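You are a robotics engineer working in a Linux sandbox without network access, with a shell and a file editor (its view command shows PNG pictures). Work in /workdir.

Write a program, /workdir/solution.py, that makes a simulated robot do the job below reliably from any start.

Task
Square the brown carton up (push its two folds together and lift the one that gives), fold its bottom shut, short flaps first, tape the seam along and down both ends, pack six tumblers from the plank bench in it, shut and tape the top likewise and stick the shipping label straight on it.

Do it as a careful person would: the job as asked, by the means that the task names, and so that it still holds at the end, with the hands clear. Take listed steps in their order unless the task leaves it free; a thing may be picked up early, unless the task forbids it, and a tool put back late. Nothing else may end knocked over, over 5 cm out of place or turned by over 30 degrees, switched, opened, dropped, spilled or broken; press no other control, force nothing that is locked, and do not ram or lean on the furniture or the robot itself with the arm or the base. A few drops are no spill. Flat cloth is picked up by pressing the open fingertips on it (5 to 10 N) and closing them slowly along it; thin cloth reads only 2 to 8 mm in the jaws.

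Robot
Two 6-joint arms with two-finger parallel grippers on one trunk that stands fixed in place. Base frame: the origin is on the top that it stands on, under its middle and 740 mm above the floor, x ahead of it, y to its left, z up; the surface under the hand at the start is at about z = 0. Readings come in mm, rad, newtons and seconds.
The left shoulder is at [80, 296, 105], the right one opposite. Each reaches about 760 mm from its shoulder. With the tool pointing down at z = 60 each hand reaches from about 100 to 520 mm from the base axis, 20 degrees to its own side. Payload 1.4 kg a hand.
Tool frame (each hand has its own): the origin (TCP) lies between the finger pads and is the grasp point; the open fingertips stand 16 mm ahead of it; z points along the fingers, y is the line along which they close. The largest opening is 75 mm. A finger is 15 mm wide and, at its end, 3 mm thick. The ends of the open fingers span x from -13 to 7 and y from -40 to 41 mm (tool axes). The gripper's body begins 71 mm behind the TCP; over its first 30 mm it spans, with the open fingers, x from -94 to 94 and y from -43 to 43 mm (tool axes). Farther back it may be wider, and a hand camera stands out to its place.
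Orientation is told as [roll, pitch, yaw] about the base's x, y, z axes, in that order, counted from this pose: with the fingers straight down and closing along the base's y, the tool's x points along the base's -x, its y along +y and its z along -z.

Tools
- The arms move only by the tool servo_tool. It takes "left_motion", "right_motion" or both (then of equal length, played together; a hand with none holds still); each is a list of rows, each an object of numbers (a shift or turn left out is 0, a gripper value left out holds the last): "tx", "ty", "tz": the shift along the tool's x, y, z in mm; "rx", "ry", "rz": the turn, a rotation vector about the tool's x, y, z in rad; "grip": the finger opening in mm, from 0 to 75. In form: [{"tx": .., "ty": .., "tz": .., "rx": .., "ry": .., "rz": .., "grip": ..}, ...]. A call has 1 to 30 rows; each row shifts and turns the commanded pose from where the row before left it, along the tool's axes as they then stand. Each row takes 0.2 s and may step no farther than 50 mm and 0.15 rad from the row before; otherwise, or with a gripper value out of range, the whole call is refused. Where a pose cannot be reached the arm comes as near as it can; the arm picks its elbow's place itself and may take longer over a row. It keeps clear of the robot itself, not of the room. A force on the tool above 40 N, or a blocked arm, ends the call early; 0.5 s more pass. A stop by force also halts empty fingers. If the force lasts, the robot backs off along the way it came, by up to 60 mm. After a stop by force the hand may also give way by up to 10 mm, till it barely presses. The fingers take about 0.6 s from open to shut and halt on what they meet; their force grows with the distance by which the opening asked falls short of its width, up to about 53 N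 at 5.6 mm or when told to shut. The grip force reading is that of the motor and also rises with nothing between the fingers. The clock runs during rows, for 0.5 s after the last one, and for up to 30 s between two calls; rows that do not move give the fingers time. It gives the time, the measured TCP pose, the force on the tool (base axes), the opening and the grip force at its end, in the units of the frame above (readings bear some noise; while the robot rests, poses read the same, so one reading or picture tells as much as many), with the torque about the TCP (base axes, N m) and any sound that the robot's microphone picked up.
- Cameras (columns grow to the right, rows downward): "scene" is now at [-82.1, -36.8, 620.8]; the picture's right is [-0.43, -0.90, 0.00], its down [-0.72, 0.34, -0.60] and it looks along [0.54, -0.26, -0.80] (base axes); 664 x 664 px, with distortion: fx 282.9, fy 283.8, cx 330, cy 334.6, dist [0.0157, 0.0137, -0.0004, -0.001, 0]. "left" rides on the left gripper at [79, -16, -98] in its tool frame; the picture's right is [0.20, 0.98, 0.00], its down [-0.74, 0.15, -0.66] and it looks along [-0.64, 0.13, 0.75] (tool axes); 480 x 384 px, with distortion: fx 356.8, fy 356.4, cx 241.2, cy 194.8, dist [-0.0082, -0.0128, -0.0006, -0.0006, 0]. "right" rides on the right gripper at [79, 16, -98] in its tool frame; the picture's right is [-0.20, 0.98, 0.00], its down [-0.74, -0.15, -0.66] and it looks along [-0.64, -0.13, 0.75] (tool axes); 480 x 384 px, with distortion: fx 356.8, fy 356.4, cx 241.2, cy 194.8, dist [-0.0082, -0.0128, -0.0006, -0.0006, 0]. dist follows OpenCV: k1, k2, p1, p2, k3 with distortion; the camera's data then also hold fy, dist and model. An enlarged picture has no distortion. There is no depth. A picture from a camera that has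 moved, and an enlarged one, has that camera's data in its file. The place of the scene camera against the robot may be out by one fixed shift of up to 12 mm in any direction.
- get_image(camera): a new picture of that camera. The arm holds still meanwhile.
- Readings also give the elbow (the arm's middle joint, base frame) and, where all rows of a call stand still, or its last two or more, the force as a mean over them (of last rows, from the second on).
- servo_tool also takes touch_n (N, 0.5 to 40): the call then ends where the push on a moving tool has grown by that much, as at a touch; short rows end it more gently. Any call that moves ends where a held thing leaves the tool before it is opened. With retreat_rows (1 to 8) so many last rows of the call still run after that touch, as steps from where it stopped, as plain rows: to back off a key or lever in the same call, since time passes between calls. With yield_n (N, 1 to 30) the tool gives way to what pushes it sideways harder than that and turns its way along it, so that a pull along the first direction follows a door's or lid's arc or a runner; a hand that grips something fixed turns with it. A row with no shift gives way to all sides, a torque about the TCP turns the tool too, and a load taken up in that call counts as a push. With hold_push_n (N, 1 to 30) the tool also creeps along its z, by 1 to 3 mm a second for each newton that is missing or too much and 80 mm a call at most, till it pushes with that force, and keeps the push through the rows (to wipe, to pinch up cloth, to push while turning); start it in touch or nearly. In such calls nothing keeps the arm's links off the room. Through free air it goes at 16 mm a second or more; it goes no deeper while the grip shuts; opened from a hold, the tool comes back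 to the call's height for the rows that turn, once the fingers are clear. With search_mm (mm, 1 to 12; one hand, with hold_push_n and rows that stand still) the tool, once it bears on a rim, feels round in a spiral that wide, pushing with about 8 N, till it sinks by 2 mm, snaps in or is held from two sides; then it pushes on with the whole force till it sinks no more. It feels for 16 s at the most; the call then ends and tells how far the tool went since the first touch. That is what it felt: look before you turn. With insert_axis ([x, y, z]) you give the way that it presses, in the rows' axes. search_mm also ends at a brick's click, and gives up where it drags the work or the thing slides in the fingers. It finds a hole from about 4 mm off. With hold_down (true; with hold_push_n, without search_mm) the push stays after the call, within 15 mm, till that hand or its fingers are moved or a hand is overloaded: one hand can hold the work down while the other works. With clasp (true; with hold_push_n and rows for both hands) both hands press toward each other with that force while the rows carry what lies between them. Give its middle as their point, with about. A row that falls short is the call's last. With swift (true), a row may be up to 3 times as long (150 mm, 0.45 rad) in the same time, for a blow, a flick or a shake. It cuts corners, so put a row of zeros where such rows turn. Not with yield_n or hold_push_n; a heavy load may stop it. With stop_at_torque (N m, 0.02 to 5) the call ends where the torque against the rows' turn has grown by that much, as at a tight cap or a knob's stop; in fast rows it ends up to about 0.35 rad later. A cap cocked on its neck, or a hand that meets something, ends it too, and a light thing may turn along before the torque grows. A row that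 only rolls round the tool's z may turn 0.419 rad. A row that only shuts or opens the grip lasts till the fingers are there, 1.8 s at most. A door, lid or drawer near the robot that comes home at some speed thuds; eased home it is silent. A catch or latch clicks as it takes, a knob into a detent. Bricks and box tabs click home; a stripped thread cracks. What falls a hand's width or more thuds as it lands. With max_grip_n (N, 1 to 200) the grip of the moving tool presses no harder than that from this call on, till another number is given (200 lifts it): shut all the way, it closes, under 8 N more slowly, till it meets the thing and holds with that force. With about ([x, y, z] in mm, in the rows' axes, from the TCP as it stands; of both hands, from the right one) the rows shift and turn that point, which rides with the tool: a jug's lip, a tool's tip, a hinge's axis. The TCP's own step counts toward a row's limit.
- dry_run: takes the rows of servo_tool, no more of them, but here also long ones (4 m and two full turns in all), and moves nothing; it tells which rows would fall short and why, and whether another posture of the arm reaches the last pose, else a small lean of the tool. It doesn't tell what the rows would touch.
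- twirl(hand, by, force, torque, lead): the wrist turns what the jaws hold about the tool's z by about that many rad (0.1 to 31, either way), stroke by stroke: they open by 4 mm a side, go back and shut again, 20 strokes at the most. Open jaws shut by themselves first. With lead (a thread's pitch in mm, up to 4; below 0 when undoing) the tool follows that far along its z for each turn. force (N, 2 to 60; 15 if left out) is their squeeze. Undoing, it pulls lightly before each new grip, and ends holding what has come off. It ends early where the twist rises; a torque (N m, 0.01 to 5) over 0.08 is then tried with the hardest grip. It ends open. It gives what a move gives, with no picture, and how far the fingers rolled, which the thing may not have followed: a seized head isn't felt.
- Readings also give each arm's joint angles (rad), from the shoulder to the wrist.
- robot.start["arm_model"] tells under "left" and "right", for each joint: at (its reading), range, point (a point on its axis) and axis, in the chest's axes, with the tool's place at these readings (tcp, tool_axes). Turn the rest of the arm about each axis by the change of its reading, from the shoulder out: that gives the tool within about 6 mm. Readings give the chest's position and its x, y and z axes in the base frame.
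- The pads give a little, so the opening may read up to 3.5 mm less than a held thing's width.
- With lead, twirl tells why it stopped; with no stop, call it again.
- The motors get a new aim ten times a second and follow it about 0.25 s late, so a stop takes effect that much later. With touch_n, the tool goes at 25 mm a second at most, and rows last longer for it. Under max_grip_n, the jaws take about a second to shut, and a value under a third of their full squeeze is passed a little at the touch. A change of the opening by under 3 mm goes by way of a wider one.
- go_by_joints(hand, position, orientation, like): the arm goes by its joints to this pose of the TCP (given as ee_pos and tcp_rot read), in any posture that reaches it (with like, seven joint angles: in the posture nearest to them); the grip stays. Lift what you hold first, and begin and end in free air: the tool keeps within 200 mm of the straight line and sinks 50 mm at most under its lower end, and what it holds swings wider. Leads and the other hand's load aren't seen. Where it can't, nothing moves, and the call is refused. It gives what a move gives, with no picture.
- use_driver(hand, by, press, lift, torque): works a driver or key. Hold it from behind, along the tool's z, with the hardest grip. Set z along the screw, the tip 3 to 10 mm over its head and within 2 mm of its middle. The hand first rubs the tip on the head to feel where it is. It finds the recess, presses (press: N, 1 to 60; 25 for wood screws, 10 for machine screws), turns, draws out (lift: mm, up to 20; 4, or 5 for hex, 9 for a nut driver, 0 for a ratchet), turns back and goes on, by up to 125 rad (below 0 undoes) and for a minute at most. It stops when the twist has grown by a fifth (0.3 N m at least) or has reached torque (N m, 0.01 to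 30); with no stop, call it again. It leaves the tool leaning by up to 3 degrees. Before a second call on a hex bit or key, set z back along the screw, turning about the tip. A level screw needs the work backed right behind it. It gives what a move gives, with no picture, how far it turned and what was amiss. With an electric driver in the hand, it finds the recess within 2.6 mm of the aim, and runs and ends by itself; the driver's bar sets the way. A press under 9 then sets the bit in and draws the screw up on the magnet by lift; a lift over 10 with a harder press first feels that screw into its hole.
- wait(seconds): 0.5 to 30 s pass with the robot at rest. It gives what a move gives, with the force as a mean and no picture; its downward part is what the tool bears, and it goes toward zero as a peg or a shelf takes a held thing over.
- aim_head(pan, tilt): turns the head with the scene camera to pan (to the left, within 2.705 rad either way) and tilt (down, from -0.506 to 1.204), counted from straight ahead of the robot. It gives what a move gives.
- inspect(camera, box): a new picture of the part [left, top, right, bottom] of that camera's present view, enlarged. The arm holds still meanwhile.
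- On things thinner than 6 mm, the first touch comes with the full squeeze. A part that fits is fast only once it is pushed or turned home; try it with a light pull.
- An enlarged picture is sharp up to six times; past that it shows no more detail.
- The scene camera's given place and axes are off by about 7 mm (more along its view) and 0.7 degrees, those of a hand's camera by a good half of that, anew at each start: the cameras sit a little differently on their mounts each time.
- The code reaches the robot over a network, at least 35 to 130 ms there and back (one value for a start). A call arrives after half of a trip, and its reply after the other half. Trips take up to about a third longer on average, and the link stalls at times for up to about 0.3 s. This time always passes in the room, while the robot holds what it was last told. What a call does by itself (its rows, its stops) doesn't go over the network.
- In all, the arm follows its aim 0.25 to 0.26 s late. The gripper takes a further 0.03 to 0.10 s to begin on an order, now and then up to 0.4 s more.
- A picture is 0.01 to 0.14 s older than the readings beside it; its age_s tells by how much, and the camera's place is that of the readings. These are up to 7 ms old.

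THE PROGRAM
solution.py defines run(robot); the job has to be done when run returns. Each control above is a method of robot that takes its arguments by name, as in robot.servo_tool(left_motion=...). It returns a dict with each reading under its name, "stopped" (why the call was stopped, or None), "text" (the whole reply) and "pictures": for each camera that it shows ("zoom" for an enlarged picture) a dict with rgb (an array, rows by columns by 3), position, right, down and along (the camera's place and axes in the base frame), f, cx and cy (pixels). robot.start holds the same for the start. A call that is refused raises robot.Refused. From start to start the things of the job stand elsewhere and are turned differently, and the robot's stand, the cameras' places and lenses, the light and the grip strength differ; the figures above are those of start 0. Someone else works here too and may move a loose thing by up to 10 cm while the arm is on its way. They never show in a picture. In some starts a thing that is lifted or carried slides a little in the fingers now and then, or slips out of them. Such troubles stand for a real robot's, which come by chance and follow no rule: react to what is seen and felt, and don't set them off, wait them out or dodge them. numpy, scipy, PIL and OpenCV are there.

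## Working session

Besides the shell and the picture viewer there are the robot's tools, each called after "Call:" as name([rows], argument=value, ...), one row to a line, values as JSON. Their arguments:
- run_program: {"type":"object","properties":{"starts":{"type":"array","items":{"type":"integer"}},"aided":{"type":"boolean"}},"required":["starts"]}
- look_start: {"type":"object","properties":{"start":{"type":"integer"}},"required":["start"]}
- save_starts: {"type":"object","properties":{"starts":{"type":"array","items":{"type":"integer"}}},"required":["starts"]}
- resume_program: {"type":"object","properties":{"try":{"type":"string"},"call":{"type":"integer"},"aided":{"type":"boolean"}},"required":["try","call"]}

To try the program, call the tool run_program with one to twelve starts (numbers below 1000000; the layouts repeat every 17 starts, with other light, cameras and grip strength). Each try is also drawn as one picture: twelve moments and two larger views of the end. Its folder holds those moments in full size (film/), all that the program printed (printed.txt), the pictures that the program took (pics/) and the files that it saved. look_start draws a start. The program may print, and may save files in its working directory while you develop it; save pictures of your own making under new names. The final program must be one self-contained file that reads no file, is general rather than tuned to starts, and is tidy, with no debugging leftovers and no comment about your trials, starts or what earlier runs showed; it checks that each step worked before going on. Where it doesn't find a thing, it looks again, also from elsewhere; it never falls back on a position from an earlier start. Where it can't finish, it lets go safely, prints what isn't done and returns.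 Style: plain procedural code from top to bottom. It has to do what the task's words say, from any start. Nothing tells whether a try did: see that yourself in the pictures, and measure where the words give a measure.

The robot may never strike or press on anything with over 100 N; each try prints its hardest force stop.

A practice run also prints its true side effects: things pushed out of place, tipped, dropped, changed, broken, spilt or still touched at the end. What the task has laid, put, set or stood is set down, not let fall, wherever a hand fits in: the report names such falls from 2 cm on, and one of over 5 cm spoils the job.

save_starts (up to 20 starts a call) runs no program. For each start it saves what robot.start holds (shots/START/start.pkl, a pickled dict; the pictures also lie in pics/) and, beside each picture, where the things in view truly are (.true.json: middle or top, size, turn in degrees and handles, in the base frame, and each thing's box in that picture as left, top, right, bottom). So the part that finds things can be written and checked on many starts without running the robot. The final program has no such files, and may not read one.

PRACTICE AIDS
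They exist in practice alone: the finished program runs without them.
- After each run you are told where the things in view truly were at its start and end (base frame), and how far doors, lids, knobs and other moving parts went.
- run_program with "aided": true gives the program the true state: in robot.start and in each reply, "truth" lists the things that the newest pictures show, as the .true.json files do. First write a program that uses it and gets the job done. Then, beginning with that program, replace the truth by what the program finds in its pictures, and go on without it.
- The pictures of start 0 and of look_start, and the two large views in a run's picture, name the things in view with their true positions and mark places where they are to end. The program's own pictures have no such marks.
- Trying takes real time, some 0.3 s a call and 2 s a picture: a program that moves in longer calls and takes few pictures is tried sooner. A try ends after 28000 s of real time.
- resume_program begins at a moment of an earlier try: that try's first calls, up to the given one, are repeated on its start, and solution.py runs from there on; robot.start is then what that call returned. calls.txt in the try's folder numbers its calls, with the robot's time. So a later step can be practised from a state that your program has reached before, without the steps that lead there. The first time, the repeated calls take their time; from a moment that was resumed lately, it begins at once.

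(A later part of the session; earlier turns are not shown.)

```bash
cd /workdir && ls && wc -l src/*.py && ls runs | tail -15
```

```text
__pycache__
b
build.py
calib0.py
calib1.py
cam.py
dd
dev.py
dev_old.py
devlib.py
dry.py
dry_old.py
e.py
e_full.py
e_gun.py
kin.py
layouts.pkl
mc
mcfall.py
mont.py
mot.py
o
pickcal.py
pics
plan.py
runs
sheet.py
shots
solution.py
src
src_old
start0
sub.py
t.py
t1.py
t2.py
t3.py
t4.py
t5.py
v
woods.pkl
   166 src/a_kin.py
   259 src/b_move.py
   179 src/b_room.py
   110 src/c_cam.py
    90 src/d_cal.py
   386 src/e_see.py
    85 src/e_see2.py
   219 src/f_look.py
   172 src/g_shift.py
   304 src/h_tumbler.py
   162 src/i_turn.py
   110 src/j_flaps.py
   434 src/k_tape.py
   165 src/l_label.py
   298 src/z_job.py
  3139 total
103_start162
103_start163
103_start165
103_start167
103_start169
104_start120
104_start121
104_start128
104_start129
104_start138
104_start146
104_start154
104_start155
104_start162
104_start163
```

```bash
cd /workdir && cat src/k_tape.py
```

```text
# ---------------------------------------------------------------- taping

PALM, PALM_PUSH = vec(7, 0, 10), 13.0
GUN_GRIP = pose((25, 0, -2), np.diag([1.0, -1, -1]) @ ry(0.17))
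GUN_OUTLINE = np.vstack([ring_of(radius, centre + z * Z, count) for z in (-26, 26)
                         for centre, radius, count in ((ROLL, ROLL_RADIUS, 10), (ROLLER, 12, 4), (vec(219, -9, 0), 3, 1))]
                        + [(u, 0, z) for u in (-64, 0) for z in (-16, 16)])
GUN_PARTS, GUN_OPENING, GUN_WEIGHT, GUN_BALANCE = ('gun', 'handle'), 48, 3.6, vec(105, 10, 0)


def gun_hold(gun, reversed_):
    """The roomiest grip on a gun that lies on either side, with its roll under the hand's camera or the other way round:
    the margin, and the hand's pose in the gun's frame."""
    spot, tilts = (-5 * X, (0.5, 0.75, 1.0)) if reversed_ else (15 * X, (0.1, -0.17, 0.35, -0.5))
    poses = (pose((*apply(gun, spot)[:2], 25), leaning(yaw_of(gun) + np.pi * (not reversed_), tilt)) for tilt in tilts)
    margin, way = roomiest('right', ([T, raised('right', T, 100)] for T in poses), GUN_OPENING, GUN_PARTS)
    return margin, inverse(gun) @ way[0]


def gun_grasp_room(gun, anyhow=False):
    if anyhow:
        return max(gun_hold(gun, reversed_)[0] for reversed_ in (True, False))
    grasp = gun @ GUN_GRIP
    return roomiest('right', [[grasp, raised('right', grasp, 100)]], GUN_OPENING, GUN_PARTS)[0]


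def confirm_gun():
    """Finds the gun's handle in the right hand's camera, close to where it was."""
    gun = STATE['gun']
    seen, _ = fit_gun(view := look('right'), gun)
    values, inside = sample(view, apply(seen, level_grid(-50, 45, -5, 5, 4)) + 14 * Z, red_parts(view).astype(np.float32))
    red = values[inside].mean() if inside.any() else 0
    offset = apply(inverse(gun) @ seen, GUN_GRIP[:3, 3]) - GUN_GRIP[:3, 3]
    print('confirm gun', round(red, 2), offset.round(1), np.degrees(apart(seen, gun)[1]).round(1))  # DEV
    if red < 0.5 or np.linalg.norm(offset) > 14 or apart(seen, gun)[1] > 0.1:
        raise Trouble('the tape gun has been moved')
    return shifted(gun, gun[:3, :3] @ offset)


def gun_dragged(gun, spot, shift):
    """Where the gun ends when one spot of it is taken along by that shift: it swings till its friction trails."""
    friction = GUN_BALANCE + 17 * X * (shift @ rz(bearing(gun[:3, 3]))[:, 0] < 0)
    for _ in range(10):
        gun = shifted(swung(gun, spot, 1.4e-4 * np.cross(gun[:3, :3] @ (spot - friction), shift / 10)[2]), shift / 10)
    return gun


def tip_drag(spots, _):
    """Poses for the shut fingertips on these spots, as steep as the reach allows: their pads grip only when steep."""
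    way = []
    for spot in spots:
        poses = (fingers_at(spot, leaning(bearing(spot), tilt), DRAG_TIP) for tilt in np.arange(0.3, 0.76, 0.05))
        way.append(next((T for T in poses if reach_margin('right', T) > 0.07 and true_joints('right', T)[2] > 0.7), None))
        if way[-1] is None:
            return None
    return [raised('right', way[0], 50), *way, raised('right', way[-1], 50)], 0, DRAG_TIP


def edge_drag(spots, short):
    """Poses for the hand on its side, which reaches farther: the upper finger's pad on these spots, that short of the
    roll's middle, the lower finger before the roll."""
    before = max(31, 63 - short)
    point = vec(1.5, np.hypot(before, 39) / 2, 16)
    way = [fingers_at(spot, leaning(bearing(spot), np.arctan2(39, before)) @ rz(np.pi / 2), point) for spot in spots]
    if all(reach_margin('right', T) > 0.025 for T in way):
        ends = [shifted(way[k], rz(bearing(spots[k])) @ (-24, 0, 27)) for k in (0, -1)]
        return [ends[0], *way, ends[1]], 2 * point[1], point
    return None


def touch_gun(way, point):
    """Sets a point of the hand lightly on the gun, and gives how much higher than expected that reads."""
    move(step=10, right=[between(way[1], way[0], 0.3), pushing('right', way[1], -3 * Z, point)])
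    return apply(where('right'), point)[2] - apply(way[1], point)[2]


def slide_gun(way, opening, point):
    """Presses a point of the hand on the gun and takes it along, in one go that begins and ends with a light touch. Near
    the edge of the roll, the hand's camera first checks where it has come down."""
    travel({'right': opening}, right=way[0])
    level = touch_gun(way, point)
    if opening:
        seen, share = fit_gun(look('right'), shifted(STATE['gun'], level * Z))
        off = (apply(seen @ inverse(STATE['gun']) @ way[1], point) - apply(where('right'), point)) * [1, 1, 0]
        print('   landed', off.round(), round(share, 2), round(level))  # DEV
        if share > 0.3 and 5 < np.linalg.norm(off) < 30:
            way = [shifted(T, off) for T in way]
            level = touch_gun(way, point)
    level = np.clip(level, -12, 10) * Z
    stretch = [shifted(T, level) for T in way[1:-1] + way[-2:-1]]
    pull = BENCH_FRICTION * (8 + GUN_WEIGHT) * unit(apply(stretch[-1], point) - apply(stretch[0], point))
    forces = [-8 * Z] + [pull - 8 * Z] * len(stretch) + [-3 * Z]
    move(step=30, right=[pushing('right', T, force, point) for T, force in zip([stretch[0], *stretch, stretch[-1]], forces)])
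    print('   slid', level[2].round(), (apply(where('right'), point) - apply(stretch[-1], point)).round())  # DEV
    move(step=15, right=[between(way[-2], way[-1], 0.25), way[-1]])


def drag_gun(goal):
    """Slides the gun a stretch toward the goal, pressing on that spot of its roll which lets it swing the right way.
    Tells whether there was a way to get it closer."""
    def miss(T):
        return np.linalg.norm(apply(T, GUN_BALANCE) - apply(goal, GUN_BALANCE)) + 150 * apart(T, goal)[1]

    gun, options = STATE['gun'], []
    outward = gun[:3, :3].T @ rz(bearing(apply(gun, ROLL)))
    holds = [(tip_drag, off, (np.linalg.norm(off - 6 * X) / 15) ** 4) for off in patch(-30, 30, -30, 30, 6) if off @ off < 900]
    holds += [(edge_drag, vec(-short, side, 0), 12 + short / 2 + abs(side) / 2) for short in (10, 20, 31, 37) for side in range(-20, 16, 5)]
    for length, (poses, off, risk) in itertools.product((160, 130, 100, 70, 40), holds):
        spot = ROLL + outward @ (off + 26 * Z)
        shift = apply(goal, spot) - apply(gun, spot)
        shift *= length / max(length, np.linalg.norm(shift))
        end = gun_dragged(gun, spot, shift)
        if miss(end) < miss(gun) - 12 and (poses is tip_drag or length <= 130):
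            spots = np.linspace(apply(gun, spot), apply(end, spot), 2 + int(np.linalg.norm(shift) / (19 if poses is tip_drag else 25)))
            options.append((miss(end) + risk, poses, spots, -off[0], end))
    boxes = [box for name, box in STATE['solids'].items() if name not in GUN_PARTS]
    for _, poses, spots, short, end in sorted(options, key=lambda option: option[0]):
        plan = poses(spots, short)
        if (plan and roomiest('right', [plan[0]], plan[1], GUN_PARTS)[0] > 2
                and sweep_room(frames_along([gun, end], 60), GUN_OUTLINE, boxes) > 10):
            print('drag gun', poses.__name__, (outward.T @ (apply(inverse(gun), spots[0]) - ROLL)).round(), (spots[-1] - spots[0]).round(), end[:2, 3].round(), np.degrees(yaw_of(end)).round())  # DEV
            slide_gun(*plan)
            note_gun(end)
            see_gun()
            return True
    return False


def on_bench(gun):
    grid, free = STATE['wood']
    return (apart(gun, STATE['homes']['gun'])[0] < 45 and apart(gun, STATE['homes']['gun'])[1] < 0.6
            or free.ravel()[np.linalg.norm(grid - apply(gun, 60 * X), axis=2).argmin()] > 60)


def gun_berth():
    """The nearest place where the hand can grip the gun from above, and to which it has a free way."""
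    gun, anyhow = STATE['gun'], STATE.get('gun dropped')
    if gun_grasp_room(gun, anyhow) > 17:
        return gun
    boxes = [box for name, box in STATE['solids'].items() if name not in GUN_PARTS] + WORK_ZONE * (not anyhow)
    goals = (shifted(swung(gun, 0 * X, turn), shift) for turn in np.radians([0, -15, 15, -30, 30]) for shift in patch(-480, 60, -150, 480, 30))
    goals = sorted((T for T in goals if 165 < base_distance('right', T[:3, 3]) < 410), key=lambda T: np.dot(apart(T, gun), (1, 150)))
    return next((T for T in goals if on_bench(T) and sweep_room(frames_along([gun, T], 60), GUN_OUTLINE, boxes) > 20
                 and gun_grasp_room(T, anyhow) > 22), gun)


def gun_lane():
    """The part of the bench that the gun will be slid over, once the carton and the tumblers are gone from it."""
    solids = STATE['solids']
    STATE['solids'] = {name: box for name, box in solids.items() if name != 'carton' and name not in STATE['tumblers']}
    berth = gun_berth()
    STATE['solids'] = solids
    return [solid(T, (-64, 250), (-50, 100), (0, 100)) for T in frames_along([STATE['gun'], berth], 60) if berth is not STATE['gun']]


def draw_gun_near():
    """Slides the gun over the bench till the hand can grip it from above."""
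    for _ in range(8):
        berth = gun_berth()
        print('gun goal', berth[:2, 3], np.degrees(yaw_of(berth)))  # DEV
        if berth is STATE['gun'] or not drag_gun(berth):
            break
    if gun_grasp_room(STATE['gun']) < 3:
        raise Trouble('the tape gun cannot be brought within reach')


def note_gun_grip(grip):
    STATE['gun grip'] = grip
    STATE['held']['right'] = apply(inverse(grip), GUN_OUTLINE)
    STATE['load']['right'] = (GUN_WEIGHT, apply(inverse(grip), GUN_BALANCE))


def lift_gun(grip):
    travel({'right': GUN_OPENING}, right=raised('right', STATE['gun'] @ grip, 80))
    gun = confirm_gun()
    grasp = gun @ grip
    move(step=15, right=shifted(grasp, 30 * Z))
    steer('right', grasp, within=2.5)
    if not 17 < set_grip('right', 0, max_grip_n=200) < 27:
        set_grip('right', GUN_OPENING)
        raise Trouble('the fingers have missed the tape gun')
    held = inverse(gun) @ where('right')
    STATE['holding']['right'] = ('gun', None, None)
    note_gun_grip(pose(held[:3, 3] * [1, 0, 1], grip[:3, :3] @ ry(np.arcsin(grip[:3, 0] @ held[:3, 2]))))
    for part in GUN_PARTS:
        del STATE['solids'][part]
    move(step=15, right=[shifted(grasp, 30 * Z), raised('right', grasp, 100)])


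def take_gun():
    see_gun()
    draw_gun_near()
    STATE.setdefault('gun berth', STATE['gun'])
    lift_gun(GUN_GRIP)


def resting_gun():
    """How the held gun is to lie at its berth: as it first did, or else turned so that the hand has room."""
    def margin(gun):
        grasp = gun @ STATE['gun grip']
        return min(roomiest('right', [[grasp, raised('right', grasp, 100)]], GUN_OPENING)[0],
                   gun_hold(gun, True)[0] if flipped else gun_grasp_room(gun), 18)

    berth, flipped = STATE['gun berth'], STATE['gun grip'][2, 2] > 0
    if not STATE.get('gun dropped'):
        return berth
    return max((berth @ place(along, 0, turn) @ (FLIPPED if flipped else np.eye(4))
                for along in (0, 50, -50) for turn in (0, -15, 15, -30)), key=margin)


def put_gun_down():
    gun = resting_gun()
    spot = gun @ STATE['gun grip']
    travel(right=raised('right', spot, 100))
    move(step=15, right=shifted(spot, 25 * Z))
    lead = steer('right', shifted(spot, 10 * Z), within=3)
    move(step=5, right=shifted(spot, lead - 4 * Z))
    STATE['load']['right'] = (0, None)
    move(step=5, right=shifted(spot, lead))
    let_go('right', GUN_OPENING)
    note_gun(gun)
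    move(step=20, right=[shifted(spot, 30 * Z), raised('right', spot, 80)])


def tape_end_in(view, gun):
    """How far along and across the gun the tape round its roller lies from where it should, and how surely."""
    sight = apply(inverse(gun), view['T'][:3, 3]) - ROLLER
    rim = ROLLER + 12 * unit(np.cross(Z, sight)) * np.sign(-sight[1])
    grid = level_grid(-60, 45, -70, 70, 0.5) @ rx(np.pi / 2).T
    shares = cv2.morphologyEx(tape_shares(view, apply(gun, rim + grid)), cv2.MORPH_OPEN, np.ones((5, 41)))
    shares = cv2.morphologyEx(shares, cv2.MORPH_CLOSE, np.ones((45, 1)))  # bridges the gloss on the roller
    tape = np.zeros((121, 129), np.float32)
    tape[36:], tape[60:, 16:-16], tape[36:60, 16:-16] = -1, 1, -1
    scores = cv2.filter2D(shares - 0.5, -1, tape / np.abs(tape).sum())
    return grid[scores > scores.max() - 0.005].mean(0), scores.max()


def let_gun_hang(first, last):
    """Eases the grip till the gun swings down by its weight, and takes the hand from one pose to another meanwhile."""
    move(right=first)
    for force in (28, 18, 12):
        set_grip('right', 0, max_grip_n=force)
        pause(1)
    snap(corners(where('right'), (-300, 300), (-50, 50), (-100, 300)))  # DEV
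    move(turn=0.06, right=last)
    set_grip('right', 0, max_grip_n=200)
    snap(corners(where('right'), (-300, 300), (-50, 50), (-100, 300)))  # DEV


def turn_gun_over():
    """Lets the gun swing round the fingertips, from the one side of the hand to the other."""
    ways = ([pose(rz(azimuth) @ (330, 0, 350) + (60, -300, 0), leaning(azimuth, tilt)) for tilt in (0.9, 1.3, 1.72)]
            for azimuth in (-0.8, -1.1, -0.5, -1.4))
    way = roomiest('right', ways, ample=60)[1]
    travel(right=way[0])
    let_gun_hang(way[0], way[-1])
    note_gun_grip(shifted(GUN_GRIP, -35 * X))


def recover_gun():
    """Brings a dropped gun to lie right side up where it can be gripped. Each round slides it nearer, or carries it to its
    berth by whatever grip has room."""
    see_gun()
    if len(STATE['packed']) < 6:
        gather_tumblers()
        if gun_grasp_room(STATE['gun'], True) < 10:
            clear_tumblers(WORK_ZONE + gun_lane() + [solid(STATE[key], (-130, 250), (-60, 90), (-99, 99)) for key in ('gun', 'gun berth')])
    for _ in range(10):
        gun = STATE['gun']
        flipped = gun[2, 2] < 0
        if not flipped and gun_grasp_room(gun) > 10:
            STATE['gun dropped'] = False
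            return
        margin, grip = max((gun_hold(gun, reversed_) for reversed_ in (flipped, not flipped)), key=lambda hold: min(hold[0], 10))
        print('recover gun', flipped, round(margin), grip[0, [0, 2]].round(1))  # DEV
        if margin > 3:
            lift_gun(grip)
            if flipped and grip[0, 0] < 0:
                turn_gun_over()
            put_gun_down()
            see_gun()
        elif not drag_gun(gun_berth()):
            break
    raise Trouble('the dropped tape gun cannot be taken up again')


def true_up_gun():
    """Sees how the upright gun has slid and swung in the fingers, and allows for it."""
    grip = STATE['gun grip']
    for tried in range(3):
        if tried:
            upright = aim('right')
            let_gun_hang(*[upright @ pose(R=ry(-0.45))] * 2)  # the angle that friction still holds
            move(right=upright)
        gun = where('right') @ inverse(grip)
        (along, _, sideways), score = tape_end_in(look_at(corners(gun, (170, 290), (-44,), (-70, 70))), gun)
        print('gun along, sideways', along.round(1), sideways.round(1), score.round(2))  # DEV
        if score > 0.25 and abs(sideways) < 35:
            note_gun_grip(pose(grip[:3, 3] - along * X, ry(sideways / 190) @ grip[:3, :3]))
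            if abs(along) < 30:
                return
            break
    raise Trouble('the tape gun is not in the hand as it should be')


def gun_pose(carton, along, z, slope):
    """The gun with its roller that far along the seam toward the robot, its handle raised by slope (degrees)."""
    c, s = np.cos(np.radians(slope)), np.sin(np.radians(slope))
    return carton @ fingers_at((-along, 0, z), np.array([[c, s, 0], [0, 0, -1], [-s, c, 0]]), ROLLER) @ STATE['gun grip']


def palm_spot(top, spots, opening):
    """The roomiest of these (x, y, lean, yaw) for laying the left hand's fingers on the carton, straight edges down."""
    ways = ([STATE['carton'] @ on_wall(vec(x, y, top + 4), rz(yaw) @ -Y, 0 * Z, lean)] for x, y, lean, yaw in spots)
    margin, way = roomiest('left', ways, opening, ['carton'], extra=lambda T: pushing_room('left', T, -PALM_PUSH * Z, opening))
    print('palm', margin)  # DEV
    return way[0]


def hold_flaps_shut(top):
    """Lays the open left fingers across the seam, and gives that pose. The near finger comes down last, since its tip
    would butt against the edge of the right flap."""
    def press(down, z, back, roll):
        T = shifted(across, z * Z + back * sideways) @ pose(far_tip, rz(-roll)) @ pose(-far_tip)
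        return pushing('left', T, -down * Z, PALM)

    forward, sideways, far_tip = STATE['carton'][:3, 0], STATE['carton'][:3, 1], vec(7, 25, 16)
    for y in (-22, -31, -16):
        across = palm_spot(top, [(-44, y, 0.1 if top > 130 else 0.17, -0.4)], 50)
        travel({'left': 50}, left=press(0, 75, 0, 0.3))
        confirm_carton()
        move(step=10, left=[press(*station) for station in (
            (1, 45, 0, 0.3), (1, 22, 7, 0.3), (1, 10, 9, 0.3), (4, 0, 9, 0.3), (7, 0, 9, 0.25), (7, 0, 9, 0))])
        print('   palm at', tip_in(STATE['carton'], 'left').round() - top * Z)  # DEV
        lean_on('left', 2 * forward - PALM_PUSH * Z, PALM)
        print('   palm at', tip_in(STATE['carton'], 'left').round() - top * Z)  # DEV
        if apply(where('left'), TIP)[2] < top + 12:
            return shifted(across, 9 * sideways)
        move(step=12, left=[where('left'), press(0, 75, 0, 0.3)])
    raise Trouble('the flaps do not go down under the hand')


def tape_seam(shut, depth):
    """The left hand holds the flaps shut; the gun rolls up the far end, along the seam and down the near end, that deep
    on both. Tells whether it laid one unbroken strip and cut it off."""
    top, forward, sideways = shut['height'] + 47.5, STATE['carton'][:3, 0], STATE['carton'][:3, 1]
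    offset = np.zeros(3)

    def roller():
        return apply(inverse(STATE['gun grip']), ROLLER)

    def reached():
        return tip_in(STATE['carton'], 'right', roller()) - top * Z

    def roll(*stations):
        """Each station: along, height over the top, slope, and the pushes toward the robot and down."""
        carton = STATE['carton'] @ pose(offset)
        move(step=7, turn=0.06, right=[pushing('right', gun_pose(carton, along, top + z, slope), -onward * forward - down * Z, roller())
                                       for along, z, slope, onward, down in stations])
        offset[1] = np.clip(offset[1] - 0.6 * reached()[1], -15, 15)
        print('   roll', stations[-1], reached().round(), offset.round(), STATE['reading'].get('heard') or '')  # DEV
        return str(STATE['reading'].get('heard'))

    def roll_on_top(along, slope):
        heard = roll((along, 12, slope, 1, 5.3))
        if along + reached()[0] > 22:
            roll((-reached()[0], 45, slope, 0, 0), (-200, 45, 88, 0, 0))  # tears the tape off while the carton is held
            raise Trouble('the roller is caught')
        offset[0] = np.clip(offset[0] - 0.5 * (along + reached()[0]), -12, 12)
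        offset[2] = np.clip(reached()[2] - 12, -12, 12)
        return heard

    def press(down, z=0):
        return pushing('left', shifted(beside, z * Z), -down * Z)

    across = hold_flaps_shut(top)
    view, bare = carton_view(STATE['carton'], shut, 20), shut | {'taped': False}
    carton, support, skew = fit_skewed(view, bare, fit_carton(view, bare, STATE['carton'], 16, 0.08)[0])
    DEV_CARTON(carton, [support, skew])  # DEV
    if support < 0.55:
        raise Trouble('the carton does not stand shut under the hand')
    note_carton(carton, STATE['shape'], skew)
    STATE['solids']['carton'] = solid(carton, (-105, 105), (-75, 75), (0, top))
    beside = palm_spot(top, [(10, 55, lean, yaw) for yaw in (-0.5, -0.7, -0.3) for lean in (0.5, 0.65)], 10)
    travel(right=gun_pose(carton, -130, top + 40, 88))
    true_up_gun()
    for push in (5.5, 7.5, None):
        if push is None:
            roll((-130, 40, 88, 0, 0))
            raise Trouble('the tape does not take on the far end')
        roll((-130, -depth, 88, 0, 0))
        heard = roll((-116, -depth, 88, 0, 0), (-116, -depth, 88, 1.5, -0.5), (-116, -depth, 88, 3, -1), (-116, -depth, 88, push, -1))
        heard += roll((-116, -25, 88, push, -0.5))
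        middle = roll((-116, -4, 88, push, -0.5))
        if 'rip' in heard + middle:
            break
        roll((-130, -4, 88, 0, 0))
    middle += roll((-116, -4, 88, 1.5, 0))
    offset[0] = np.clip(reached()[0] - 114, -6, 6)
    middle += roll((-116, 8, 88, 1.5, -1))
    for hop in (20, 28, 36):
        middle += roll((-112, hop, 88, 0.5, -1), (-94, hop, 88, 0, 0))
        if reached()[0] < 102:
            break
    middle += roll((-94, 12, 88, 0.5, 3)) + roll_on_top(-88, 88) + roll_on_top(-48, 88)
    snap()  # DEV
    move(step=12, left=[pushing('left', across, -2 * Z, PALM), shifted(across, 20 * Z - 9 * sideways)])
    move(step=12, grips={'left': 10}, left=[press(0, 25), press(4), press(7)])
    lean_on('left', -PALM_PUSH * Z)
    for station in ((-10, 70), (35, 55), (70, 42), (92, 35)):
        middle += roll_on_top(*station)
    middle += roll((102, 12, 30, 1, 4.5), (112, 12, 30, 1, 1), (128, 8, 30, 0, 0))
    offset[[0, 2]] = 0, offset[2] / 2
    middle += roll((128, -15, 30, 0, 0))
    lean_on('left', -2 * forward - PALM_PUSH * Z)
    middle += roll((116, -15, 30, -3, 0.5), (116, -15, 30, -6, 0.7), (116, -27, 30, -6, 0.7))
    roll((116, -depth, 30, -6, 0.7))
    snap()  # DEV
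    down = reached()[2] < 14 - depth
    cut = any('snap' in roll((116, -depth, slope, -4, 0)) for slope in (42, 52, 62))
    roll((135, -depth, 50, 0, 0), (145, 30, 55, 0, 0))
    move(step=15, left=[press(2), press(0, 60)])
    return down and cut and 'rip' in middle and 'snap' not in middle


def tape_shows():
    """Whether the last picture of the carton shows tape all along the seam and down the near end."""
    top = STATE['shape']['height'] + 48
    lines = ([(x, y, top) for x in range(-96, 97, 6) for y in (-12, 12)], [(-104, y, top - z) for z in range(6, 33, 4) for y in (-12, 12)])
    shares = [tape_shares(STATE['carton view'], apply(STATE['carton'], [line])).mean() for line in lines]
    print('tape shows', shares)  # DEV
    return shares[0] > 0.9 and shares[1] > 0.8
```

```bash
cd /workdir && cat src/z_job.py && cat e_gun.py && cat e_full.py && cat build.py
```

```text
# ---------------------------------------------------------------- the job, step by step
# Each step starts from what it sees, so that it can be taken up again after a mishap.

def make_room():
    """Moves the tumblers and, if it must be, the label feeder out of the way of the carton and the hands."""
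    gather_tumblers()
    label, berth = STATE['label'], feeder_berth()
    zones = WORK_ZONE + gun_lane()
    if berth is not label:
        zones += [solid(T, (-50, 110), (-190, 190), (-75, 100)) for T in frames_along([label, berth], 40)]
    note_label(berth)
    zones += [solid(T, (-180, 180), (-125, 125), (0, 100)) for T in flat_route()]
    note_label(label)
    cleared = clear_tumblers(zones)
    if cleared and berth is not label:
        slide_feeder(berth, confirm_label)
        see_label()
    gather_tumblers()
    if not (cleared and clear_tumblers(zones)):
        raise Trouble('a tumbler cannot be moved out of the way')


def fetch_carton():
    for tried in range(6):
        distance, angle = apart(STATE['carton'], SQUARING_SITE)
        if distance < 14 and angle < 0.08 + 0.02 * tried:
            return
        spots = [(x, y, 13) for y in (0, 30, -30) for x in (-60, 0, -100, 60)]
        margin, way = drag_poses(flat_route(), spots)
        print('drag', round(distance), round(np.degrees(angle)), 'margin', margin)  # DEV
        if margin < 0:
            break
        drag(way)
        note_carton(SQUARING_SITE, FLAT)
        park('right')
        see_carton()
    raise Trouble('the flat carton cannot be brought between the arms')


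def square_up():
    if STATE['shape'] is FLAT:
        fetch_carton()
        flat = STATE['carton']
        square_carton()
        note_carton(flat @ place(-70, 0, 0), TUBE)
        park('right')
        if see_carton((STATE['carton'], TUBE), (flat, FLAT)) is FLAT:
            raise Trouble('the carton has not opened')


def tip_over(before, after, site, turn, half):
    """Rolls the carton from one shape into the next, unless it has that already."""
    if STATE['shape'] is before:
        bring_carton(site, 14)
        start = STATE['carton']
        goal = pose(site[:3, 3], start[:3, :3])
        roll_over(start @ place(0, 0, turn), half, goal)
        if see_carton((goal, after), (start, before)) is before:
            raise Trouble('the carton has not turned over')


def stand_bottom_up():
    tip_over(TUBE, STANDING, STANDING_SITE, 90, 104)


def fold_bottom_short_flaps():
    bring_carton(STANDING_SITE, 14)
    fold_flap_pair(STATE['carton'] @ place(0, 0, 90), 102, 158, (52, 30), 0, 20, 138)
    see_carton((STATE['carton'], HALF_FOLDED), (STATE['carton'], STANDING))
    if min(see_flaps(0, 1)) < 66:
        raise Trouble('a short bottom flap has not stayed down')


def fold_bottom_long_flaps():
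    if apart(STATE['carton'], SITE)[1] > 0.6:
        turn_by_flap(SITE)
        see_carton()
    bring_carton(SITE)
    fold_flap_pair(STATE['carton'], 72, 162, (57, 57), 0.45, 0, 90)
    see_carton((STATE['carton'], BOTTOM_FOLDED), (STATE['carton'], HALF_FOLDED))
    if min(see_flaps(2, 3)) < 35:
        raise Trouble('a long bottom flap has not stayed down')


def tape_shut(shut, depth, fold_again):
    if STATE['shape'] is not shut and min(see_flaps(2, 3)) < 46:
        fold_again()
    bring_carton(SITE)
    loose = STATE['shape']
    take_gun()
    whole = tape_seam(shut, depth)
    park('left')
    put_gun_down()
    park('right')
    if see_carton((STATE['carton'], shut), (STATE['carton'], loose)) is not shut or not tape_shows() or not whole:
        raise Trouble('the tape does not run unbroken along the seam and down both ends')


def tape_bottom():
    tape_shut(BOTTOM_TAPED, 52, fold_bottom_long_flaps)


def turn_upright():
    tip_over(BOTTOM_TAPED, ON_END, SITE, 0, 74)
    tip_over(ON_END, UPRIGHT, SITE, 0, 74)
    bring_carton(SITE)
    park('left', 'right')


def pack():
    if hand := STATE.pop('lost over carton', None):
        tumblers_on_bench(turn_head(0))
        if STATE['one is lost']:  # it is not on the bench, so it has fallen in
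            path = well_path(hand, 0, ROW_Y * SIDE[hand], WELL[::-1])
            travel({hand: 10}, **{hand: path[0]})
            move(step=20, **{hand: path})
            close_up_row(hand)
    gather_tumblers()
    bring_carton(SITE, 14)
    for _ in range(20):
        if len(STATE['packed']) == 6:
            return
        pack_next()
    raise Trouble('not all tumblers are packed')


def fold_top_short_flaps():
    bring_carton(SITE)
    angles = (0, 0) if STATE['shape'] is UPRIGHT else see_flaps(0, 1)
    carton = crease_top_short_flaps([h for h, angle in zip(('left', 'right'), angles) if angle < 52])
    see_carton((carton, TOP_CREASED), (carton, UPRIGHT))
    if min(see_flaps(0, 1)) < 52:
        raise Trouble('a short top flap has not stayed down')


def fold_top():
    bring_carton(SITE, 14)
    uncovered = max(see_flaps(2, 3)) < 35
    if uncovered:
        hold_top_short_flaps()
    fold_top_long_flaps(uncovered)
    note_carton(STATE['carton'], TOP_FOLDED)
    park('left', 'right')
    see_carton((STATE['carton'], TOP_FOLDED), (STATE['carton'], TOP_CREASED))
    if min(see_flaps(2, 3)) < 38:
        raise Trouble('a long top flap has not stayed down')


def tape_top():
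    tape_shut(TOP_TAPED, 41, fold_top)


def return_gun():
    """Slides the gun back to where it lay, rather a little short of it than beyond."""
    def back(leeway):
        distance = max(np.linalg.norm(apply(STATE['gun'], p) - apply(home, p)) for p in (0 * X, ROLL))
        print('gun from home', distance, np.degrees(apart(STATE['gun'], home)[1]))  # DEV
        return distance < 35 * leeway and apart(STATE['gun'], home)[1] < 0.35 * leeway

    home = STATE['homes']['gun']
    see_gun()
    for _ in range(7):
        if back(1) or not drag_gun(shifted(home, -15 * rz(bearing(home[:3, 3]))[:, 0])):
            break
    if not back(1.4):
        print('The tape gun lies a little short of its old place.')


def fetch_label():
    """Takes the label from the feeder, with the carton set where it can be laid."""
    see_label()
    for _ in range(3):
        margin, site, spot, pick, way = label_plan()
        if site is STATE['carton']:
            break
        bring_carton(site)
    if margin < 0 or site is not STATE['carton']:
        raise Trouble('the hands have no room to bring the label to the carton')
    STATE['label spot'], STATE['label way'] = spot, (site, *way)
    pick_label(pick, *way[:2])


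def stick_label():
    label = label_on_carton() if 'label spot' in STATE else None
    if label is None:
        if 'label spot' not in STATE or label_in(turn_head(0)) is not None:
            fetch_label()
        site, hand, grip, *poses = STATE['label way']
        lay_label(hand, grip, *([STATE['carton'] @ inverse(site) @ T for T in way] for way in poses))
        label = label_on_carton()
    if label is not None:
        smooth_label(label)
        label = label_on_carton()
    if label is None:
        raise Trouble('the label does not lie on the carton')
    if abs(np.sin(yaw_of(inverse(STATE['carton']) @ label))) > 0.14:
        print('The label is not quite straight.')


def return_feeder():
    label, home = STATE['label'], STATE['homes']['label']
    distance = apart(label, home)[0]
    if distance > 38:
        goal = between(label, home, 1 - 20 / distance)
        outline = apply(goal, FEEDER_OUTLINE[:-4])
        here, options = STATE['carton'], []
        for site in [here] + LABEL_SITES:
            carrying = np.inf if site is here else carrying_room(site)
            note_carton(site, TOP_TAPED)
            options.append((min(carrying, solid_distance(outline, STATE['solids']['carton']).min() - 5, feeder_clasp(goal)[0], 5), site))
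            note_carton(here, TOP_TAPED)
        bring_carton(max(options, key=lambda option: option[0])[1], 14)
        slide_feeder(goal, lambda: None)


def withdraw():
    """Sets down what the hands hold and takes them clear."""
    stopped = STATE['reading'].get('stopped')
    for hand in SIDE:
        name = STATE['holding'].get(hand, (None,))[0]
        x, y, z = tip_in(STATE['carton'], hand, 0 * Z) if STATE.get('shape') is UPRIGHT else [np.inf] * 3
        if name and name != 'label' and (gap(hand) < 10 or 'left the tool' in str(stopped)):
            let_go(hand, 56)
            STATE['gun dropped' if name == 'gun' else 'one is lost'] = True
            if abs(x) < 135 and abs(y) < 105:
                STATE['lost over carton'] = hand if STATE['packed'].count(hand) < 3 else OTHER[hand]
        if name is None and gap(hand) < 10:
            set_grip(hand, 20)
        STATE['command'][hand] = read_pose(hand)
        STATE['astray'].add(hand)
        if abs(x) < 100 and abs(y) < 70 and z < 200:
            move(step=15, **{hand: well_path(hand, x, y, [height for height in WELL if height > z])})
        elif np.abs(true_joints(hand, aim(hand)) - PARKED).max() > 0.2:
            move(step=15, **{hand: max((raised(hand, aim(hand), up) for up in (60, 30, 0)), key=lambda T: reach_margin(hand, T) > 0)})
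        realign(hand)
    for hand, (name, spot, _) in list(STATE['holding'].items()):
        if OTHER[hand] not in STATE['holding']:
            park(OTHER[hand])
        if name == 'gun':
            put_gun_down()
        elif name != 'label':
            put_tumbler(hand, spot)
    park('left', 'right')


def look_again():
    """After a mishap: where the carton and the loose things are now."""
    if 'homes' in STATE:
        if STATE['shape'] is FLAT:
            note_carton(search('carton', flat_carton_in), FLAT)
        else:
            see_carton()
        if 'label spot' not in STATE:
            see_label()
        if STATE.get('gun dropped'):
            recover_gun()


STEPS = [(calibrate, 'calibrating the arms'), (survey, 'finding the things'), (make_room, 'making room'),
         (square_up, 'squaring the carton up'), (stand_bottom_up, 'standing it bottom up'),
         (fold_bottom_short_flaps, 'folding the short bottom flaps'), (fold_bottom_long_flaps, 'folding the long bottom flaps'),
         (tape_bottom, 'taping the bottom'), (turn_upright, 'turning the carton upright'), (pack, 'packing the tumblers'),
         (fold_top_short_flaps, 'folding the short top flaps'), (fold_top, 'folding the long top flaps'),
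         (tape_top, 'taping the top'), (return_gun, 'putting the tape gun back'), (stick_label, 'sticking the label on'),
         (return_feeder, 'putting the label feeder back')]


def see_through(step, words):
    """Does a step, and takes it up again a few times where it goes wrong. Tells whether it got done."""
    for tried in range(6):
        try:
            if tried:
                withdraw()
                look_again()
            step()
            return True
        except (Trouble, STATE['robot'].Refused) as trouble:
            print('While %s: %s' % (words, trouble))
            DEV_TROUBLE(step, tried)  # DEV
    return False


def run(robot):
    begin(robot)
    undone = []
    for k, (step, words) in enumerate(STEPS):
        if not see_through(step, words):
            try:
                withdraw()
            except (Trouble, robot.Refused) as trouble:
                print('The hands are not clear: %s' % trouble)
            undone.append(words)
            if step not in (return_gun, stick_label):
                undone += [words for _, words in STEPS[k + 1:]]
                break
    print('Not done: %s.' % ', '.join(undone) if undone else 'The carton is packed, taped and labelled.')
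def experiment(robot):
    n = same_start(robot, [f.split('/')[-2] for f in glob.glob('/workdir/runs/1*/start.pkl')], 'survey')
    rng = np.random.default_rng(n); see_tumblers(); STATE['packed'] = ['left'] * 6
    if n % 2:
        STATE['gun berth'] = STATE['gun']; STATE['gun dropped'] = True
        lift_gun(gun_hold(STATE['gun'], True)[1]); turn_gun_over()
        note_gun_grip(pose(R=rx(np.pi)) @ STATE['gun grip']); put_gun_down()
        recover_gun(); say('flip recovered', DEV['calls'])
    while time.time() - DEV['t0'] < 260:
        DEV['slip'] = lambda name: rng.uniform(150, 520)
        try:
            take_gun(); travel(right=gun_pose(SITE, -130, 170, 88))
        except Trouble as e:
            if 'emulated' not in str(e): raise
        DEV['slip'] = lambda name: 1e9
        withdraw(); look('scene'); say(DEV['calls'], [(t['centre'], t['yaw'], t['tilt']) for t in truth('gun')])
        recover_gun(); say('recovered', DEV['calls'])
def experiment(robot):
    DEV['halt']=3; job()
import sys,glob
src=''.join(open(f).read() for f in sorted(glob.glob('/workdir/src/*.py')))
if sys.argv[1]=='final':
    src='\n'.join(l for l in src.split('\n') if '# DEV' not in l)
else:
    src=src.replace('\ndef run(robot)','\ndef final_run(robot)')+'\n'+open('/workdir/dev.py').read()+'\n'+open(sys.argv[1]).read()
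compile(src,'solution.py','exec')
open('/workdir/solution.py','w').write(src)
```

```bash
cd /workdir && for s in 163 129 138 146 154 162; do echo "== $s"; grep -n -E "confirm gun|recover gun|gun not|Trouble|trouble|gun fit|see gun|gun " runs/104_start$s/log.txt | tail -8 | cut -c1-200; done; grep -n "def fit_gun" -A32 src/e_see*.py | cut -c1-190
```

```text
== 163
5:[37] gun [ 122.19 -502.76] -33.6 1 0.21 [ 207. -538.] []
6:[38] gun [ 206.26 -552.63] 127.3 1 0.15 [ 137. -492.] []
7:[39] gun [ 138.88 -509.92] -8.2 -1 0.63 [ 225. -541.] []
8:[39] recover gun True 25 [-0.9  0.4]
9:[41] confirm gun 1.0 [-14.3  -2.1  -0.9] 0.7
21:    gun = confirm_gun()
23:    raise Trouble('the tape gun has been moved')
24:<run_path>.Trouble: the tape gun has been moved
== 129
5:[37] gun [ 125.89 -505.49] -34.7 1 0.21 [ 210. -542.] []
6:[38] gun [ 209.62 -558.2 ] 127.0 1 0.15 [ 141. -497.] []
7:[39] gun [ 141.21 -514.11] -8.5 -1 0.63 [ 227. -545.] []
8:[39] recover gun True 25 [-0.9  0.4]
9:[41] confirm gun 1.0 [-14.2  -3.5  -0.9] 0.8
21:    gun = confirm_gun()
23:    raise Trouble('the tape gun has been moved')
24:<run_path>.Trouble: the tape gun has been moved
== 138
12:[41] gun [ 221.16 -562.01] 140.7 1 0.21 [ 140. -519.] []
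13:[42] gun [ 220.53 -561.58] 140.3 1 0.19 [ 140. -518.] []
14:[43] gun [ 110.28 -523.98] 17.3 -1 0.5 [ 201. -514.] []
15:[43] recover gun True 24 [-0.9  0.4]
16:[45] confirm gun 1.0 [-16.2  -7.3  -1.2] 1.2
28:    gun = confirm_gun()
30:    raise Trouble('the tape gun has been moved')
31:<run_path>.Trouble: the tape gun has been moved
== 146
9:[30] gun [ 386.94 -502.84] 70.3 1 0.17 [ 400. -412.] []
10:[31] gun [ 410.75 -375.03] -124.2 1 0.21 [ 375. -460.] []
11:[32] gun [ 406.28 -502.92] 51.1 -1 0.63 [ 477. -444.] []
12:[33] recover gun True 25 [-0.9  0.4]
13:[35] confirm gun 0 [-68.8  30.4  -2.5] 64.8
25:    gun = confirm_gun()
27:    raise Trouble('the tape gun has been moved')
28:<run_path>.Trouble: the tape gun has been moved
== 154
12:[41] gun [ 432.32 -387.98] -79.7 1 0.21 [ 466. -473.] []
13:[42] gun [ 461.79 -510.53] 94.9 1 0.11 [ 436. -422.] []
14:[43] gun [ 521.28 -463.88] -137.8 -1 0.11 [ 443. -511.] []
15:[47] gun [ 459.65 -441.81] 120.4 1 0.23 [ 399. -373.] []
16:[48] gun [ 464.83 -505.15] 93.6 1 0.13 [ 441. -416.] []
17:[49] gun [ 454.93 -525.51] 138.1 -1 0.16 [ 400. -452.] []
32:    raise Trouble('%s not found' % what)
33:<run_path>.Trouble: tape gun not found
== 162
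27:[81] gun [ 638.54 -163.21] -17.7 1 0.15 [ 730. -173.] []
28:[82] gun [ 788.7  -182.23] 161.3 1 0.06 [ 698. -170.] []
29:[83] gun [ 683.21 -164.85] -169.5 -1 0.16 [ 592. -163.] []
30:[87] gun [ 634.35 -170.9 ] -21.7 1 0.11 [ 725. -187.] []
31:[88] gun [ 732.24 -204.61] 152.5 1 0.11 [ 644. -179.] []
32:[89] gun [ 680.15 -179.22] -172.3 -1 0.18 [ 589. -173.] []
47:    raise Trouble('%s not found' % what)
48:<run_path>.Trouble: tape gun not found
src/e_see.py:335:def fit_gun(view, gun):
src/e_see.py-336-    """The pose of the gun where it lies, counted from the middle of its handle, and how well it fits."""
src/e_see.py-337-    def moved(x):
src/e_see.py-338-        return shifted(swung(gun, ROLL, x[2]), (*x[:2], 0))
src/e_see.py-339-
src/e_see.py-340-    x, share = fit_outline(view, red_parts(view), lambda x: gun_outline(view, moved(x)), vec(30, 30, 0.3))
src/e_see.py-341-    return moved(x), share
src/e_see.py-342-
src/e_see.py-343-
src/e_see.py-344-def find_leaflet(view):
src/e_see.py-345-    """The leaflet shows as a leaning white board with three rows of three drawings. Gives a score and the pose of its
src/e_see.py-346-    lower edge, x to its back."""
src/e_see.py-347-    light = cv2.GaussianBlur(tones(view)[..., 0], (0, 0), 1.0)
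src/e_see.py-348-    cells = np.array(list(itertools.product((50, 137, 225), (-139, -4, 132))))
src/e_see.py-349-    around = np.array([(0, 0), (15, 0), (-15, 0), (0, 15), (0, -15), (0, 58), (0, -58), (-30, 50), (30, -50)])
src/e_see.py-350-    points = (cells[:, None] + around).reshape(-1, 2) @ np.array([LEAFLET_UP, Y])
src/e_see.py-351-    best = (-1, pose((650, -150, 0), rz(0.25)))
src/e_see.py-352-    for span, step, yaws in ((500, 12, np.arange(-1.2, 1.2, 0.1)), (24, 3, np.arange(-0.16, 0.17, 0.02))):
src/e_see.py-353-        start = best[1]
src/e_see.py-354-        places = start[:3, 3] + level_grid(-span, span, -span, span, step).reshape(-1, 1, 3)
src/e_see.py-355-        for yaw in yaw_of(start) + yaws:
src/e_see.py-356-            values, inside = (a.reshape(-1, 9, 9) for a in sample(view, places + points @ rz(yaw).T, light))
src/e_see.py-357-            scores = (np.clip(values[..., 5:].min(2) - values[..., :5].mean(2), -0.3, 0.4) * inside.all(2)).mean(1)
src/e_see.py-358-            best = max(best, (scores.max(), pose(places[scores.argmax(), 0], rz(yaw))), key=lambda option: option[0])
src/e_see.py-359-    face = pieces_of(loop([v * LEAFLET_UP + u * Y for v, u in ((2, 210), (2, -210), (306, -210), (306, 210))]), 40)
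src/e_see.py-360-    return best[0], fit_edges(view, lambda T: apply(T, face), best[1], 12, 0, False)[0]
src/e_see.py-361-
src/e_see.py-362-
src/e_see.py-363-def find_wall(view):
src/e_see.py-364-    """The foot of the wall behind the bench: the line with wood before it and none beyond. Its x points into the wall."""
src/e_see.py-365-    wood = (np.abs(tones(view)[..., 1] - 1) < 0.2).astype(np.float32)
src/e_see.py-366-    best = (-1, None)
src/e_see.py-367-    for yaw in np.radians(np.arange(-20, 75, 1.5)):
```

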